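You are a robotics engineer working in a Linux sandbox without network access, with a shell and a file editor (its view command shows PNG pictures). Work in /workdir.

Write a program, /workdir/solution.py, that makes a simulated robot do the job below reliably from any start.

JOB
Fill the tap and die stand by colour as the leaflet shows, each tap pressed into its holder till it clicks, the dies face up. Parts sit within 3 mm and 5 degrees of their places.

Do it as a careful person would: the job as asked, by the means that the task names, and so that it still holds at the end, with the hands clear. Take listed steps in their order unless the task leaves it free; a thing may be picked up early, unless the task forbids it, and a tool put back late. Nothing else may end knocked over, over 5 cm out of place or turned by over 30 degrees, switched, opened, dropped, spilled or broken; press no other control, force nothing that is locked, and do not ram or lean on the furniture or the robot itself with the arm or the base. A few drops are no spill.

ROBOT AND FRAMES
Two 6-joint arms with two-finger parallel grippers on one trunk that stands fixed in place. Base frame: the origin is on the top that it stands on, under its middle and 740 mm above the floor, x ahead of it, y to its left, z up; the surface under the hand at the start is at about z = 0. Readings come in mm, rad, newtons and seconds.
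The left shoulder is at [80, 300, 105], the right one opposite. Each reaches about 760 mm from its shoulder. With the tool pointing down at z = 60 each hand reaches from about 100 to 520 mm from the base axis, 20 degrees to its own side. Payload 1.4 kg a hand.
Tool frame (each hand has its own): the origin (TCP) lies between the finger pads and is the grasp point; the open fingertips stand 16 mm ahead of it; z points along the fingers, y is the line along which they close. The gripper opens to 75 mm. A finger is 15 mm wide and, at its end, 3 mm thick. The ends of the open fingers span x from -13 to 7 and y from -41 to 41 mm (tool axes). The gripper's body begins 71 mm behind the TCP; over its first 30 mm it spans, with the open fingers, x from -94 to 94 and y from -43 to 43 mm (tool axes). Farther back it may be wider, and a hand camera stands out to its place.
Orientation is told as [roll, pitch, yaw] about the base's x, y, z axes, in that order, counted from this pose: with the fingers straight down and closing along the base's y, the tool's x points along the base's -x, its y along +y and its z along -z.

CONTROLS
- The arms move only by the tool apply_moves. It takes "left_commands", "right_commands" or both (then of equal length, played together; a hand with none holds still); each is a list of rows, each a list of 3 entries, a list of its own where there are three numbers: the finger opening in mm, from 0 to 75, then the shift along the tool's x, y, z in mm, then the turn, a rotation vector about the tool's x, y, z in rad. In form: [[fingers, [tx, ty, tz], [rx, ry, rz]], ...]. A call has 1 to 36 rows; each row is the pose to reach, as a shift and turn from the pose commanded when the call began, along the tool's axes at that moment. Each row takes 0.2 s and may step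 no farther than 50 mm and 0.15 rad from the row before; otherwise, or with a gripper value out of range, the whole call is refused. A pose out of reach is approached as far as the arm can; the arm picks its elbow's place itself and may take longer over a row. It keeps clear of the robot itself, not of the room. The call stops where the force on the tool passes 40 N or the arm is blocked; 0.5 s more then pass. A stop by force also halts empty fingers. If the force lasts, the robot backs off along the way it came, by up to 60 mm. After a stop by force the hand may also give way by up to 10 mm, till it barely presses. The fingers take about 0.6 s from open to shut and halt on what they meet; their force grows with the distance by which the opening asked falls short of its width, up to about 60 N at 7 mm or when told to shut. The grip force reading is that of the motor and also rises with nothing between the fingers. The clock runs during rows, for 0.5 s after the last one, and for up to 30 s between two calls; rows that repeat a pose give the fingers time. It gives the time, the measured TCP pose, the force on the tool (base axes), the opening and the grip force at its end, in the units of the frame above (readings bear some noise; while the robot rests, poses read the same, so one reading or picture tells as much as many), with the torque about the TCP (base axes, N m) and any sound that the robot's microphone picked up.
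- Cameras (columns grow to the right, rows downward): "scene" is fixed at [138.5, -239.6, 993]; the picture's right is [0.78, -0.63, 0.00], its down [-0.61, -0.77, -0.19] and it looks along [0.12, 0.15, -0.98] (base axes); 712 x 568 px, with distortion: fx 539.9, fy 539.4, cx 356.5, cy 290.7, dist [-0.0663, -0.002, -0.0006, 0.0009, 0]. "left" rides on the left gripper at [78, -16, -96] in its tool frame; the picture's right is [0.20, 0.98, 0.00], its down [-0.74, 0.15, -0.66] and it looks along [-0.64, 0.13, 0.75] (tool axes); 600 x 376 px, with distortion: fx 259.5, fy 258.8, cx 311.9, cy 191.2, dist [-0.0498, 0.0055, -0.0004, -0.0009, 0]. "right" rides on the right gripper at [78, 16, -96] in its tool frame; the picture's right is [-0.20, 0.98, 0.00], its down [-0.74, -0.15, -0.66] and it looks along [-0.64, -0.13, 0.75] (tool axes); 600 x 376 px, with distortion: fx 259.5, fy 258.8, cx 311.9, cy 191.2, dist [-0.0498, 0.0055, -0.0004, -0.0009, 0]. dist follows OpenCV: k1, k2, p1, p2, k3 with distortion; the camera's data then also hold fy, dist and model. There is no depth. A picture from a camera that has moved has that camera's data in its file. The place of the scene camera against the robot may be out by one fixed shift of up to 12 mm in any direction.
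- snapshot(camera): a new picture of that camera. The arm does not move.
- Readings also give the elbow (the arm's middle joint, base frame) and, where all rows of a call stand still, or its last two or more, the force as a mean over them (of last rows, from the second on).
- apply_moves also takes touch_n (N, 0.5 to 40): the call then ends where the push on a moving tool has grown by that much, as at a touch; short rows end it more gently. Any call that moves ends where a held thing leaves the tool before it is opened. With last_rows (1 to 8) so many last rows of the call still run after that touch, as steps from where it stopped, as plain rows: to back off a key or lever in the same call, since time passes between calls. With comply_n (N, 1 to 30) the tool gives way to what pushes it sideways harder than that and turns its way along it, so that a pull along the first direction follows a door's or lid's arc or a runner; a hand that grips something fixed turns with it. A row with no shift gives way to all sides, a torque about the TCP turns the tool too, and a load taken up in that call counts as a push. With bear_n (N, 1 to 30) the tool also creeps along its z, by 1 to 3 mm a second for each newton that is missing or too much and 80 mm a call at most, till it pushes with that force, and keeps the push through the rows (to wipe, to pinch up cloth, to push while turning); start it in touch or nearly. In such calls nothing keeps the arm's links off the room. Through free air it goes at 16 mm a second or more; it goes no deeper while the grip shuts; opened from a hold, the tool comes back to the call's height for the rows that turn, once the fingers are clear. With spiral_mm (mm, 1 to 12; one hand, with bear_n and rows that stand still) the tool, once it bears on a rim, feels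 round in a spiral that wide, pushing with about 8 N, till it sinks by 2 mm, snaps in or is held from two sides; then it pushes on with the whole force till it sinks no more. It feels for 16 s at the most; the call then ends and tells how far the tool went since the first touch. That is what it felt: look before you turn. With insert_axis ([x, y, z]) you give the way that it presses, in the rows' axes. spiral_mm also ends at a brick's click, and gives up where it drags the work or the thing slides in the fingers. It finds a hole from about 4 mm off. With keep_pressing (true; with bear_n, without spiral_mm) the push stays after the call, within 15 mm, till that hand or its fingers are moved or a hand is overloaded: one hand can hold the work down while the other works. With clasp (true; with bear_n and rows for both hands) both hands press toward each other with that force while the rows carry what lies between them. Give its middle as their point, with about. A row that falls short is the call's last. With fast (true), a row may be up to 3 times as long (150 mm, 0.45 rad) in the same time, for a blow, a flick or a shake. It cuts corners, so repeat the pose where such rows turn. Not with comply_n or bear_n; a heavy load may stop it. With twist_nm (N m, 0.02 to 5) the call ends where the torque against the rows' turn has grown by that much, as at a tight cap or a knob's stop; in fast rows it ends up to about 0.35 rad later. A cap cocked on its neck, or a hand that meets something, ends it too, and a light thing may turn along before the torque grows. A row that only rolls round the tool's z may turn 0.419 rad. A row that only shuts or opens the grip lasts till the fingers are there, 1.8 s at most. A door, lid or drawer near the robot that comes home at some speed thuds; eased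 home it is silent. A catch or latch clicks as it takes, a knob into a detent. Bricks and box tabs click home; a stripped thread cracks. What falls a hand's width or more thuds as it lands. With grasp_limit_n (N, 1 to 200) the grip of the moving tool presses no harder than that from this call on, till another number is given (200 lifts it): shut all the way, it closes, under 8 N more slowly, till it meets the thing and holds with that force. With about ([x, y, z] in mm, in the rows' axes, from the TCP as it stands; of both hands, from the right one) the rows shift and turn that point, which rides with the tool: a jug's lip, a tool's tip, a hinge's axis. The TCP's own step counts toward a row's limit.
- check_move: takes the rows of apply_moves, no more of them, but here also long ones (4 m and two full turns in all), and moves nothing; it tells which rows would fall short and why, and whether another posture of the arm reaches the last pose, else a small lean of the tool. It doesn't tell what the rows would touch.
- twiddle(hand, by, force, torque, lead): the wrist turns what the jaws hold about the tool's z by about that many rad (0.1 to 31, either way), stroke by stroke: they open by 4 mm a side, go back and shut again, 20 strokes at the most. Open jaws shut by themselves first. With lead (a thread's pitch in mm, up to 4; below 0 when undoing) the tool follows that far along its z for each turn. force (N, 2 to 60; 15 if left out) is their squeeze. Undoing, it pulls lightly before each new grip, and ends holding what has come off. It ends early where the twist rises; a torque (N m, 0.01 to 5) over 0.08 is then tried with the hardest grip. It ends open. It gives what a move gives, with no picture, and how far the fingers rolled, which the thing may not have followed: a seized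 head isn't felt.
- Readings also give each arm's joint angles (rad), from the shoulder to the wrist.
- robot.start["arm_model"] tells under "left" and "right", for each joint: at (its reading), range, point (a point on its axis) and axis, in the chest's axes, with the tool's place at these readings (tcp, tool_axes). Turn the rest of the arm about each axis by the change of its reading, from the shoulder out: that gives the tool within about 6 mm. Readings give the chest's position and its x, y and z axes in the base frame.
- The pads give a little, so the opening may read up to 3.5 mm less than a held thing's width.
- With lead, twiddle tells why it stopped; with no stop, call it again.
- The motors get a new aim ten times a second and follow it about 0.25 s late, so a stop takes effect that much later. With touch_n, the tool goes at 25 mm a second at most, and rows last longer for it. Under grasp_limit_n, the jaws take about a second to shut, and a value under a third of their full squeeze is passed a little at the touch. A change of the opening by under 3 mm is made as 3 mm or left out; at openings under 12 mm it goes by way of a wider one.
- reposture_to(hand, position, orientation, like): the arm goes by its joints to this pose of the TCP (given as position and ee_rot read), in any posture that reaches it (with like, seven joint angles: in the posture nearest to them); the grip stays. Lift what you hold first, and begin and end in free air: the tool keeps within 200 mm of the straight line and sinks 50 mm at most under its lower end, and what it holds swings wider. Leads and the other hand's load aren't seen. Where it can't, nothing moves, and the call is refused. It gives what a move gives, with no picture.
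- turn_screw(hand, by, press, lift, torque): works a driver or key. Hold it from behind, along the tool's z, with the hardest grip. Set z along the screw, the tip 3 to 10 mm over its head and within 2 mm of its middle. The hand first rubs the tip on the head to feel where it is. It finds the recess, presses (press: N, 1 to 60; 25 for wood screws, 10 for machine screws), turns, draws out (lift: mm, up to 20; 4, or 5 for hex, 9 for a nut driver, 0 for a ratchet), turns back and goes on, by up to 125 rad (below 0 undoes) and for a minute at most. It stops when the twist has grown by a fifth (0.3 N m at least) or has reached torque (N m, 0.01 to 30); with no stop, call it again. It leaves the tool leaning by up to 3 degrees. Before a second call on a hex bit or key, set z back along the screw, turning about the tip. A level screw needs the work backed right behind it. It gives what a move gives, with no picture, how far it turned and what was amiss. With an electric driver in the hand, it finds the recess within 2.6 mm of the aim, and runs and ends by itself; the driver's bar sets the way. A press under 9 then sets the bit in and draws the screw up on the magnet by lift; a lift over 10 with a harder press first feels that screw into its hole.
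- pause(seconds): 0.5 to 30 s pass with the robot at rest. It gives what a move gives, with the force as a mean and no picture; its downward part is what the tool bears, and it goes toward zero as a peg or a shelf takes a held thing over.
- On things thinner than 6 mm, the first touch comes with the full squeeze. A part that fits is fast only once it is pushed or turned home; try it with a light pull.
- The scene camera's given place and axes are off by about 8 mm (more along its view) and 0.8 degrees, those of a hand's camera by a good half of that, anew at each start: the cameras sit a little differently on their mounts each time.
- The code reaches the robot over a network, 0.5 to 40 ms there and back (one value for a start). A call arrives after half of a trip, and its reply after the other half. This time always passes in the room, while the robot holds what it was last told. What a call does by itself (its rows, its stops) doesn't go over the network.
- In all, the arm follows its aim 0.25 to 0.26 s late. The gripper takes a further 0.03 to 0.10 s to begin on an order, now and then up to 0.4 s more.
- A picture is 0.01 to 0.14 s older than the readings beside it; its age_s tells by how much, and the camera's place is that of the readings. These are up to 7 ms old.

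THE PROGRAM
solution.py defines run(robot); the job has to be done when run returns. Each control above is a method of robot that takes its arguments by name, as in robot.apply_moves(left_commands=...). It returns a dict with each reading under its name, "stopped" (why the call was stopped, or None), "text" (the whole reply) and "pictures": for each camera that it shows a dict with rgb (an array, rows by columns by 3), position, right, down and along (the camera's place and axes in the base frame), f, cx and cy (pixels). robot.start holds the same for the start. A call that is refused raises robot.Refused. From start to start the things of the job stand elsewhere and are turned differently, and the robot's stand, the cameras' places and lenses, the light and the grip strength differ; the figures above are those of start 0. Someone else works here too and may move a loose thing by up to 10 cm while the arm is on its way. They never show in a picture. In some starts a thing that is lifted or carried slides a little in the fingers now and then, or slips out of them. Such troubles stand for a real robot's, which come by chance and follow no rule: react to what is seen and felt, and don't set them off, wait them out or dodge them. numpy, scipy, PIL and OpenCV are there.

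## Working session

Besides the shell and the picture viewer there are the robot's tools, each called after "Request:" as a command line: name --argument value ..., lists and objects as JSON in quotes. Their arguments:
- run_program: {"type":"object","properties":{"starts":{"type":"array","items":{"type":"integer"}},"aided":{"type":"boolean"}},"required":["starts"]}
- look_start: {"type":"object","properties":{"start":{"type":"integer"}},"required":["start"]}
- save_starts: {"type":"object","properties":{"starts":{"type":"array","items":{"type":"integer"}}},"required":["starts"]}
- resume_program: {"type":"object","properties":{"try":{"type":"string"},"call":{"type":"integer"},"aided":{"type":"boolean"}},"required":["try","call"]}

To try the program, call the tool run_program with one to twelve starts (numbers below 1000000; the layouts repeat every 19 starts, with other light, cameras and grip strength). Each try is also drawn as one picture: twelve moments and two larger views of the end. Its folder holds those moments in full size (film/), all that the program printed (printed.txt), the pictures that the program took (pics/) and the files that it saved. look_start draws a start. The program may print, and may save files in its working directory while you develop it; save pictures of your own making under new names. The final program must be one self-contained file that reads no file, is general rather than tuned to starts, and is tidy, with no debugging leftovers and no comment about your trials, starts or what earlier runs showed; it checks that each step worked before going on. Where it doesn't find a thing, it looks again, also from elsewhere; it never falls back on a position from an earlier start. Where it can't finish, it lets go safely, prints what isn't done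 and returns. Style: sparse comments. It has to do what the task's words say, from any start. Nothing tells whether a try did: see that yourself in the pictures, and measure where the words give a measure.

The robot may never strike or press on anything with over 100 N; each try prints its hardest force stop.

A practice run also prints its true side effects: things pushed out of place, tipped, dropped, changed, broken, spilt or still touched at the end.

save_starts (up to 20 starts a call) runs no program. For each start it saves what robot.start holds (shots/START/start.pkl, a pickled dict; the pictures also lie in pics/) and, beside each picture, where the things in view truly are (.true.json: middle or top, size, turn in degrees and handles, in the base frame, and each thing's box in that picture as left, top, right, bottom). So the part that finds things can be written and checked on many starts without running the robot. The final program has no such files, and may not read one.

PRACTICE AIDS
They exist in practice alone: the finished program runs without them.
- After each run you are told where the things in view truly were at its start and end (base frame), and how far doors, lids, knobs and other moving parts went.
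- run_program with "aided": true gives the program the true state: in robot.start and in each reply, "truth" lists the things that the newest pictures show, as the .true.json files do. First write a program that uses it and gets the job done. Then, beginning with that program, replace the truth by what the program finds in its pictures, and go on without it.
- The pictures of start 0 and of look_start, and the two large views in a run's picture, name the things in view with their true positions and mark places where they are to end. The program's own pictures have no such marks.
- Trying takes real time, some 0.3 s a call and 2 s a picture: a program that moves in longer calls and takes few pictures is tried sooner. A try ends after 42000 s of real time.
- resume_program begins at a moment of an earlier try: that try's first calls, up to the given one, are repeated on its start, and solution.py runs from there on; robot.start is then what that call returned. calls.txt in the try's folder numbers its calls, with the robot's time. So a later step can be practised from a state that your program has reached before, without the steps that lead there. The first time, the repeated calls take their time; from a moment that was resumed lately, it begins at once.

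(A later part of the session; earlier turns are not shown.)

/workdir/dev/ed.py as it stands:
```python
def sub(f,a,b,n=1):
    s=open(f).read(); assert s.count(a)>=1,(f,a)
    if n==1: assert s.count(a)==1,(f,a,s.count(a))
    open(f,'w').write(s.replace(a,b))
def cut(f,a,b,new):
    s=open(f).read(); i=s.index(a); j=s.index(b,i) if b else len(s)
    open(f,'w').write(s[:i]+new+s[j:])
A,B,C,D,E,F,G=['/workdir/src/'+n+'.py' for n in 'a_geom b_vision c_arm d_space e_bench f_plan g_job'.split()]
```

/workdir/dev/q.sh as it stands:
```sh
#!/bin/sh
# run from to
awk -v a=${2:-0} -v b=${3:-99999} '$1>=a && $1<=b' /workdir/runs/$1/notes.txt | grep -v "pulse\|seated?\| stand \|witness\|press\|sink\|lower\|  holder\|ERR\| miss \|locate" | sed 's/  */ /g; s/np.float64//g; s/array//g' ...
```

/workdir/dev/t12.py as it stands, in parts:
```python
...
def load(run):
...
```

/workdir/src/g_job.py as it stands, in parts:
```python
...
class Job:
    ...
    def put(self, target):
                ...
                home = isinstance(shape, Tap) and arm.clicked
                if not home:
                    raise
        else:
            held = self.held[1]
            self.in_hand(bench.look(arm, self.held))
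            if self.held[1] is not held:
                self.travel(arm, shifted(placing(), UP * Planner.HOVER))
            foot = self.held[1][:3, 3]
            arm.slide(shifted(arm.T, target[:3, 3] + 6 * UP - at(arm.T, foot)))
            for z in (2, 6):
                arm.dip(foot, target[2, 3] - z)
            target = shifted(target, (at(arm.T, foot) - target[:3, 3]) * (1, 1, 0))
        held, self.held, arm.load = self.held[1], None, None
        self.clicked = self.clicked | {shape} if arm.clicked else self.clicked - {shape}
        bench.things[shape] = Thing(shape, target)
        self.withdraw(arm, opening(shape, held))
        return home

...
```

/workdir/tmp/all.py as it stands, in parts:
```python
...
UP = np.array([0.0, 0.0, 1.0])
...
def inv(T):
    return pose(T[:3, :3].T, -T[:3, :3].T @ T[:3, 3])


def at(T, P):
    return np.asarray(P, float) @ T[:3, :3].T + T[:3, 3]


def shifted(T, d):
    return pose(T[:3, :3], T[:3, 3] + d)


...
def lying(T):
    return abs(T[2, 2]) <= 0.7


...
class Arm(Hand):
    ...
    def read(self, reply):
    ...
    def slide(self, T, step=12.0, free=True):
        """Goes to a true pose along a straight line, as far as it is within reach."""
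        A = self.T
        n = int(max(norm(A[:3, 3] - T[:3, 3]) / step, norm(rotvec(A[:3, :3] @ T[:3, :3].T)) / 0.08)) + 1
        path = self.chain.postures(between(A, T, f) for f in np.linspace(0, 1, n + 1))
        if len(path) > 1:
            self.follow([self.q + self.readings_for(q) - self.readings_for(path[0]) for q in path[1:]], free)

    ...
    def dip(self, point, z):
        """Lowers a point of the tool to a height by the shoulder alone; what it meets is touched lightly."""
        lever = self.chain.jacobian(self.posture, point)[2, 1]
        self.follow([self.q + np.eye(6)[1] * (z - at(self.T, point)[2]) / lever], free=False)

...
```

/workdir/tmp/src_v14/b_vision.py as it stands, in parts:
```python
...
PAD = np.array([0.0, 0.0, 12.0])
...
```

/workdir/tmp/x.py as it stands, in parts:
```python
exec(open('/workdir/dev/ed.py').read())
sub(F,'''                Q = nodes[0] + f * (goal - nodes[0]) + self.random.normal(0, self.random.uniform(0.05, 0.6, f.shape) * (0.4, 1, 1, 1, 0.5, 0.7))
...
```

```bash
cd /workdir && sh dev/q.sh 066_start497 110 140 | grep -v "stops so far"; sed -n 128,136p runs/066_start497/calls.txt | cut -c1-200; echo; sh dev/q.sh 066_start711 236 264 | grep -v "stops so far"; sed -n 253,260p runs/066_start711/calls.txt | cut -c1-200; cat dev/rec.py
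```

```text
 110 REMARK stopped in row 6 (right hand): the held thing left the tool; the commanded pose is now the measured one ['st
 110 SNAG the arm was stopped
 112 spot 0.86 35 [-0.1 2.6 -0.3]
 114 spot 0.87 35 [-0.7 3. -0.3]
 114 at grasp [ 8.5 7.1 -10.5]
 121 spot 0.9 36 [1. 2.1 0.1]
 121 at grasp [ 1.4 -0.6 6.6]
 125 spot 0.89 35 [ 1.7 0.5 -0.1]
 125 at grasp [ 1. -1.9 -0.3]
 126 gap 16.5 54.1
 127 in hand 0.89 37 [ 0. 0.1 -0.1] [-1.4 1.2 1.5]
 130 in hand 0.62 26 [-0.1 0.3 -0. ] [-3.6 0. 4. ]
 133 REMARK stopped in row 3 (right hand): the force on the tool passed its limit at 46 N (the readings are from after t
 133 SNAG the arm was stopped
128 257.9 s apply_moves
129 265.5 s apply_moves
130 265.6 s snapshot
131 267.1 s apply_moves
132 268.3 s apply_moves
133 269.5 s apply_moves
134 270.6 s apply_moves
135 272.6 s apply_moves
136 273.6 s apply_moves

 237 TEST yellow tap left (yaw -88 tilt 28) 186.6 [ 46.3 -100.2 4.9] CRAMPED 43 lean 8 aside 6.3
 240 spot 0.0 0 [ 1.7 0.8 -5. ]
 240 SNAG the part is not where it was
 241 TRUE yellow ringed tap [240.0, -183.0, 5.0] tilt 90 [-2.0, 11.0]
 244 spot 0.92 37 [-2.1 -2.7 0.2]
 246 spot 0.93 37 [-1.2 -2.7 -0.1]
 246 at grasp [ 6. 12.2 -1.5]
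 250 spot 0.97 37 [-1.3 -2.5 0. ]
 250 at grasp [ 0.5 -0.2 1. ]
 251 gap 12.8 53.6
 252 in hand 0.85 34 [-0.1 0.1 -0.1] [ 2.3 1. -2.5]
 256 in hand 0.76 30 [-0.1 0.2 0. ] [-3. 0.7 3.4]
 258 REMARK stopped in row 3 (right hand): the force on the tool passed its limit at 46 N (the readings are from after t
 258 SNAG the arm was stopped
253 528.9 s apply_moves
254 538.3 s apply_moves
255 539.1 s apply_moves
256 539.1 s snapshot
257 540.6 s apply_moves
258 541.8 s apply_moves
259 543.4 s apply_moves
260 545.5 s apply_moves


import pickle, time, traceback
np.set_printoptions(precision=1, suppress=True, linewidth=200)
class Recorder:
    def __init__(s, robot):
        s.robot, s.start, s.Refused, s.log = robot, robot.start, robot.Refused, [('start', {}, robot.start)]
    def __getattr__(s, name):
        def call(**kw):
            r = getattr(s.robot, name)(**kw); s.log.append((name, kw, r)); return r
        return call
    def dump(s):
        pickle.dump(s.log, open('log.pkl', 'wb'))
REC = None; SHOWN = []; NOTES = []; T0 = time.time()
def say(*a):
    NOTES.append('%4d ' % (len(REC.log) - 1 if REC else 0) + ' '.join(str(round(x, 2) if isinstance(x, float) else x) for x in a))
def describe(G):
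    return '(yaw %d tilt %d)' % (np.degrees(np.arctan2(-G[0, 1], G[1, 1])), round(np.degrees(np.arctan2(-G[2, 0], -G[2, 2]))))
def truth(shape):
    c, k = shape.name.split(); name = c + {'die': ' banded die', 'holder': ' tap holder', 'tap': ' ringed tap'}[k]
    for t in REC.log[-1][2].get('truth') or []:
        if t['name'] == name: say('  TRUE', name, t['centre'], 'tilt', t['tilt'], t['foot_top_z'])
def remark(r):
    ex = [l for l in r.get('text', '').split('\n') if not l.startswith(('left_', 'right_', 'chest', 'clock', 'head')) and 'joints allow' not in l and l.strip()]
    if REC and len(REC.log) > 1 and (ex or r.get('stopped')): say('REMARK', r.get('stopped'), ex)
def compare(shape, T, rim):
    tr = {t['name']: t for t in REC.log[-1][2].get('truth') or []}
    c, k = shape.name.split()
    if k == 'tap' and c + ' ringed tap' in tr and c + ' tap holder' in tr:
        say('  ERR', np.array(tr[c + ' ringed tap']['centre']) - tr[c + ' tap holder']['centre'] - UP * 23 - (at(T, UP * shape.height / 2) - rim))
    name = c + {'die': ' banded die', 'holder': ' tap holder'}.get(k, '')
    if name in tr: say('  ERR', np.array(tr[name]['centre']) - at(T, UP * shape.height / 2), 'rim', rim)
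def show(view, items, tag):
    SHOWN.append((len(REC.log) - 1, tag, view.T.copy(), [(s.name, T.copy()) for s, T in items]))
def finish():
    REC.dump(); pickle.dump(SHOWN, open('shown.pkl', 'wb')); open('notes.txt', 'w').write('\n'.join(NOTES) + '\n')
    print('real time %.0f' % (time.time() - T0))
class _P(pickle.Pickler):
    def persistent_id(s, o):
        if isinstance(o, type) and globals().get(o.__name__) is o and o.__module__ == Job.__module__: return o.__name__
        if type(o).__name__ in ('Recorder', 'Dropper') or getattr(o, '__name__', '') == 'watched': return 'REC'
class _U(pickle.Unpickler):
    def persistent_load(s, n): return globals()[n]
def save_state(job, folder='.'):
    job.bench.views = None; field, job.bench.ground.field = job.bench.ground.field, None
    _P(open('%s/state_%d.pkl' % (folder, len(REC.log) - 1), 'wb')).dump(job)
    job.bench.ground.field = field
def load_state(path):
    job = _U(open(path, 'rb')).load()
    for a in job.bench.arms: a.came_by = a.q[None]
    for s in job.bench.shapes: s.__init__(s.colour)
    job.__dict__.setdefault('fallen', set())
    job.troubles = {}; job.__dict__.pop('travel', None)
    return job
```

```bash
cd /workdir && cat > /tmp/f.py <<'EOF'
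import pickle,sys,numpy as np
log=pickle.load(open(f'runs/{sys.argv[1]}/log.pkl','rb'))
for i in range(int(sys.argv[2]),int(sys.argv[3])):
    n,kw,r=log[i]
    if n!='apply_moves': print(i,n); continue
    side=list(kw)[0].split('_')[0]
    print(i,side,len(kw[side+'_commands']),np.round(kw[side+'_commands'][-1][1],1),r[side+'_position'],r[side+'_force'],r[side+'_finger_gap'],np.round(r[side+'_joint angles'],2),(r['stopped'] or '')[:150])
EOF
python3 /tmp/f.py 066_start497 128 137; python3 /tmp/f.py 066_start711 253 262; sh dev/q.sh 066_start497 90 111 | grep -v "stops so far"; sh dev/q.sh 066_start711 225 238 | grep -v "stops so far"
```

```text
128 right 6 [-47.7  -4.  -36.3] [469.1, 5.5, 141.7] [0.2, 0.6, -3.1] 16.5 [ 0.63  0.34  0.    1.55  0.4   1.52 -0.05] 
129 right 27 [ 300.   138.5 -171.5] [139.4, -102.9, 39.0] [0.3, 0.9, 0.6] 16.5 [0.54 0.22 0.   2.31 1.03 0.92 0.92] 
130 snapshot
131 right 3 [-10.5  10.8   1.7] [142.5, -100.6, 28.7] [-4.3, -2.1, 3.1] 16.5 [0.54 0.27 0.   2.3  1.   0.92 0.92] 
132 right 3 [ -1.8 -16.7  14.5] [143.8, -98.4, 35.6] [1.0, -3.2, 20.5] 16.5 [0.52 0.32 0.   2.26 1.06 0.88 0.9 ] 
133 right 3 [-7.2 -9.2 16.2] [152.5, -93.1, 51.3] [4.0, -1.2, 3.6] 16.5 [0.48 0.41 0.   2.19 1.2  0.79 0.86] stopped in row 3 (right hand): the force on the tool passed its limit at 46 N (the readings are from after the stop); the commanded pose is now the me
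134 right 3 [ 12.9  -1.  -12.6] [150.9, -96.1, 55.6] [0.4, -0.9, -1.9] 16.5 [0.49 0.37 0.   2.18 1.21 0.82 0.86] 
135 right 7 [-30.9  -3.6  35.3] [144.0, -96.0, 48.9] [4.4, -8.4, 26.5] 16.5 [0.49 0.4  0.   2.22 1.18 0.8  0.86] 
136 right 2 [ 21.3  -4.9 -15.2] [144.3, -96.3, 51.6] [5.3, -3.3, 9.1] 16.5 [0.49 0.39 0.   2.22 1.18 0.8  0.86] 
253 right 6 [-42.7  -2.  -33.3] [210.5, 45.7, 133.7] [-1.0, -0.6, -2.4] 12.6 [ 1.15 -0.17  0.    2.14  0.32  1.55 -0.01] 
254 right 36 [228.3   6.7 -96.8] [121.6, -157.6, 32.4] [1.4, 0.0, -0.9] 12.6 [ 0.14 -0.18  0.    2.72  0.94  0.92  1.08] 
255 right 1 [0. 0. 0.] [123.8, -156.6, 32.2] [1.9, 0.2, -0.1] 12.8 [ 0.14 -0.18  0.    2.72  0.93  0.91  1.09] 
256 snapshot
257 right 2 [-4.  -2.2  8.9] [124.0, -155.7, 24.8] [-0.1, -1.4, 0.7] 12.8 [ 0.15 -0.14  0.    2.73  0.89  0.91  1.1 ] 
258 right 3 [ -5.1 -15.9  10.1] [129.0, -154.9, 34.9] [1.9, -1.3, 4.9] 12.8 [ 0.13 -0.    0.    2.64  0.99  0.89  1.09] stopped in row 3 (right hand): the force on the tool passed its limit at 46 N (the readings are from after the stop); the commanded pose is now the me
259 right 5 [ 20.2  -0.6 -23. ] [127.5, -155.0, 56.8] [0.5, 1.2, -0.7] 12.8 [ 0.13 -0.11  0.    2.61  1.12  0.89  1.09] 
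260 right 8 [-30.6  -4.6  38.2] [120.1, -155.6, 34.3] [0.6, -8.6, 33.6] 12.8 [0.14 0.   0.   2.66 1.   0.89 1.09] 
261 right 2 [ 11.6  -3.6 -12.8] [121.9, -155.6, 36.6] [0.5, -3.7, 8.5] 12.8 [ 0.14 -0.01  0.    2.65  1.01  0.9   1.09] 
 98 found [ 86.5 -67.5 6.7] 89
 98 TRUE red ringed tap [98.0, -69.0, 7.0] tilt 89 [-4.0, 17.0]
 98 TEST lay red tap near [ 259.6 -251.2 0. ] 34
 100 spot 0.76 32 [0.2 1.4 0.6]
 102 spot 1.0 42 [-3.6 -3. -0.4]
 102 at grasp [ -1.6 4.9 -12. ]
 105 spot 1.0 42 [-3. -2.6 -0.7]
 105 at grasp [ 0.8 -0. 0.1]
 107 gap 12.8 54.5
 108 in hand 1.0 42 [ 0.2 -1.2 0.3] [ 5.3 -0. -13.1]
 110 REMARK stopped in row 6 (right hand): the held thing left the tool; the commanded pose is now the measured one ['st
 110 SNAG the arm was stopped
 226 gap 0.0 41.4
 228 SNAG the grasp missed
 229 TRUE yellow ringed tap [240.0, -183.0, 5.0] tilt 90 [-2.0, 11.0]
 237 TEST yellow tap left (yaw -88 tilt 28) 186.6 [ 46.3 -100.2 4.9] CRAMPED 43 lean 8 aside 6.3
```

```bash
cd /workdir && python3 - <<'EOF'
exec(open('dev/ed.py').read())
sub(G,'''            foot = self.held[1][:3, 3]
            arm.slide(shifted(arm.T, target[:3, 3] + 6 * UP - at(arm.T, foot)))
            for z in (2, 6):
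                arm.dip(foot, target[2, 3] - z)
            target = shifted(target, (at(arm.T, foot) - target[:3, 3]) * (1, 1, 0))
''','''            # A standing part is led by its foot, a lying one by the point where it is held.
            lead = at(inv(self.held[1]), PAD) * UP * lying(target)
            point, goal = at(self.held[1], lead), at(target, lead)
            arm.slide(shifted(arm.T, goal + 6 * UP - at(arm.T, point)))
            for z in (2, 6):
                arm.dip(point, goal[2] - z)
            target = shifted(target, (at(arm.T, point) - goal) * (1, 1, 0))
''')
EOF
grep -n "class Tap" -A45 src/b_vision.py | head -90; grep -n "class Fingers" -A40 src/b_vision.py; grep -n "def toe" -A6 src/*.py; grep -n "^PAD" src/*.py; sh dev/q.sh 066_start711 100 232 | grep -v "stops so far" | grep "TEST\|TRUE\|gap\|at grasp\|SNAG"
```

```text
314:class Tap(Part):
315-    rest, depth, mark, sags, turn_step = 5.0, 24.0, 50.5, (0.02,), 0.17
316-
317-    def __init__(self, colour):
318-        super().__init__(colour)
319-        self.radius, self.slim, self.height = ((5, 4.9, 88), (7, 5.5, 98), (8.5, 7, 112), (10.5, 7.9, 118))[colour]
320-        self.solids = [(self.slim, 0, self.height - 32), (self.radius, self.height - 32, self.height)]
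321-        self.weight, self.paint = 7.5e-5 * np.pi * self.slim ** 2 * self.height, 11 * self.slim
322-        self.spot = colour, 55.0, (0, 4, 14, 24), 6
323-        self.place = np.array([42.5, Stand.COLUMNS[colour], Stand.height - Holder.depth + Holder.height - self.depth])
324-        self.ring = (47.2, 46.8, 48.2, 48.8)[colour]
325-
326-    def bite(self, T, tilt):
327-        return 66 if lying(T) else self.height - 16, 9
328-
329-    def span(self, held):
330-        on_shank = at(inv(held), PAD)[2] < self.height - 45
331-        return 2 * (self.slim if on_shank else self.radius)
332-
333-    def holds(self):
334-        leans = np.linspace(-1, 1, 5) * (self.slim - 3) / (self.radius + 8)
335-        waists = np.linspace(7, self.height - 8, 9)
336-        return [(waist, 0, lean, 12 * (2 * waist / self.height - 1) ** 4 + 80 * lean ** 2) for waist in waists for lean in leans]
337-
338-    def outline(self, eye):
339-        r, z0, z1 = self.slim + 0.1, self.ring, self.ring + 5.6
340-        sides = limbs(eye, self.slim, 16, z0, LIGHT, 8)
341-        sides[:, 10] = 0
342-        return np.vstack([stripe(eye, r, z0, z1, self.colour, 24), limbs(eye, r, z0 + 0.5, z1 - 0.5, self.colour, 4), sides])
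343-
344-    def likeness(self, view, T):
345-        """Whether there is metal on both sides of the ring: smooth below it and fluted above."""
346-        across = unit(cross(T[:3, 2], view.eye - T[:3, 3])) * self.slim * np.linspace(-0.7, 0.7, 7)[:, None]
347-        along = np.array([[18], [self.height - 27]]) + np.arange(0, 23, 2)
348-        uv = view.project(at(T, UP * along[..., None])[:, :, None] + across)
349-        light = view.kind_at(LIGHT, uv)
350-        rough = np.abs(np.diff(light, 2, 2)).mean((1, 2)) + np.abs(np.diff(light, 1, 1)).mean((1, 2))
351-        other = np.max([view.kind_at(kind, uv[:, :, 2:5]) for kind in (TABLE, WOOD, self.colour)], 0).mean((1, 2)).max()
352-        self.dbg = rough, other  #D
353-        return ramp(other, 0.8, 0.3) * (0.6 + 0.4 * ramp(rough[1] / (rough[0] + 0.01), 0.6, 1.5) * view.sees(uv).mean())
354-
355-
356-class Plinth:
357-    """The stand or the rack, as far as it hides the foot of a part in it."""
358-    solids, height = [(40, 0, 25)], 27
359-
482:class Fingers:
483-    """Outline of the two fingers in the tool frame."""
484-    INNER = np.array([[6, 0, 16], [-4.7, 0, 16.2], [-14.2, 0, 6], [-21.9, 0, -4], [-31.7, 0, -18], [-41.8, 0, -32]])
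485-    OUTER = np.array([[6, 2.6, 16], [6.7, 7, -11.5], [7.2, 19.2, -42]])
486-    SECTIONS = (14.5, -5, 3), (7, -13, 4), (-3, -21, 6), (-14, -29, 9), (-28, -43, 14), (-44, -66, 20), (-60, -95, 26)
487-
488-    def __init__(self, gap):
489-        self.gap = gap
490-
491-    def outline(self, eye):
492-        rows = []
493-        for s in (1, -1):
494-            inner, outer = (V * (1, s, 1) + (0, s * self.gap / 2, 0) for V in (self.INNER, self.OUTER))
495-            rows += [line(a, b, (-1, -s, 1), LIGHT, n, -1) for a, b, n in zip(inner, inner[1:], (4, 5, 5, 6, 6))]
496-            rows += [line(a, b, (0, s, 0), LIGHT, n, -1) for a, b, n in zip(outer, outer[1:], (12, 18))]
497-            rows.append(line(inner[0], outer[0], UP, LIGHT, 2, -1))
498-        return np.vstack(rows)
499-
500-    def hulls(self):
501-        tip = [(x, y, 16) for x in (6, -5) for y in (0, 2.6)]
502-        waist = [(x, y, -11.5) for x in (7, -28) for y in (0, 7)]
503-        root = [(x, y, z) for x, z in ((7, -42), (5, -54), (-15, -80), (-60, -55)) for y in (0, 26)]
504-        parts = [np.array(V) * (1, s, 1) + (0, s * self.gap / 2, 0) for V in (tip + waist, waist + root) for s in (1, -1)]
505-        wide = max(self.gap / 2 + 28, 52)
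506-        return parts + [np.array([(x, y, z) for x in (-8, -90) for y in (-wide, wide) for z in (-60, -110)])]
507-
508-    def balls(self):
509-        out = []
510-        for z, back, thick in self.SECTIONS:
511-            r = thick / 2
512-            for x in np.linspace(back + r, 7 - r, int((7 - back) / (r + 8)) + 1):
513-                out += [(x, s * (self.gap / 2 + r), z, r) for s in (1, -1)]
514-        return out
515-
516-
517-# ---------------------------------------------------------------- searching a picture
518-
519-FIELD = np.mgrid[-70:740:3, -720:460:3, 0:1].astype(float)[..., 0].transpose(1, 2, 0)
520-
521-
522-def annulus(inner, outer):
src/b_vision.py:191:def toe(tilt):
src/b_vision.py-192-    """How far the fingertips reach below the pad's point."""
src/b_vision.py-193-    return 4 * np.cos(tilt) + max(6 * np.sin(tilt), -11 * np.sin(tilt))
src/b_vision.py-194-
src/b_vision.py-195-
src/b_vision.py-196-class Part:
src/b_vision.py-197-    """A round part, with its origin in the middle of its foot."""
src/b_vision.py:188:PAD = np.array([0.0, 0.0, 12.0])
 104 TRUE yellow ringed tap [239.0, -184.0, 5.0] tilt 90 [0.0, 10.0]
 104 TEST others []
 115 TRUE yellow ringed tap [239.0, -184.0, 5.0] tilt 90 [0.0, 10.0]
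 123 TEST yellow tap right (yaw 95 tilt 18) 129.1 [ 155.5 -120. 4.9] CRAMPED 70 lean -8 aside -6.2
 132 at grasp [ 3.4 3.8 -12.2]
 136 at grasp [ 1.1 2. -6. ]
 138 gap 0.0 38.0
 140 SNAG the grasp missed
 141 TRUE yellow ringed tap [240.0, -184.0, 5.0] tilt 90 [-1.0, 11.0]
 149 TEST yellow tap right (yaw -84 tilt -6) 136.7 [ 155.5 -120. 4.9] CRAMPED 70 lean 8 aside 6.2
 152 SNAG the part is not where it was
 153 TRUE yellow ringed tap [240.0, -184.0, 5.0] tilt 90 [-1.0, 11.0]
 162 TRUE yellow ringed tap [240.0, -184.0, 5.0] tilt 90 [-1.0, 11.0]
 170 TEST yellow tap right (yaw 91 tilt -6) 144.8 [ 170.5 -120. 4.9] CRAMPED 25 lean -8 aside -6.3
 175 at grasp [ 1.6 -1.3 -14. ]
 179 at grasp [ 1.5 0.1 -6.3]
 181 gap 0.0 40.5
 183 SNAG the grasp missed
 184 TRUE yellow ringed tap [240.0, -185.0, 5.0] tilt 90 [-2.0, 11.0]
 192 TEST yellow tap right (yaw -88 tilt -6) 141.3 [133.7 -49.8 4.9] CRAMPED 25 lean 8 aside 8.7
 198 at grasp [ 3.6 2.4 -11.8]
 202 at grasp [ 2.7 -0.5 -4.7]
 204 gap 0.0 42.0
 206 SNAG the grasp missed
 207 TRUE yellow ringed tap [240.0, -183.0, 5.0] tilt 90 [-2.0, 11.0]
 215 TEST yellow tap right (yaw 91 tilt 6) 154.4 [ 170.5 -120. 4.9] CRAMPED 52 lean -8 aside -6.2
 220 at grasp [ 2.9 1. -13.9]
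 224 at grasp [ 2.3 0.4 -6.3]
 226 gap 0.0 41.4
 228 SNAG the grasp missed
 229 TRUE yellow ringed tap [240.0, -183.0, 5.0] tilt 90 [-2.0, 11.0]
```

```bash
cd /workdir && export OMP_NUM_THREADS=1 OPENBLAS_NUM_THREADS=1; python3 dev/final.py && cp tmp/final.py solution.py && cp tmp/final.py tmp/final_v15.py && rm -rf tmp/src_v15 && cp -r src tmp/src_v15 && python3 -c "import solution" && grep -n "open(\|pickle\|#D\|say(" solution.py; df -h /workdir | tail -1
```

```text
undefined set()
unused defs []
unused imports []
unused attrs set()
unused const RED
unused const BLUE
unused local likeness {'view', 'T'}
unused local bite {'tilt', 'T'}
unused local bite {'tilt'}
unused local outline {'eye'}
lines 2360 longest [130, 131, 131, 131, 131, 131, 132, 132, 133, 134, 135, 136] over 140: 0
/dev/vda        252G  5.2G   77G   7% /
```

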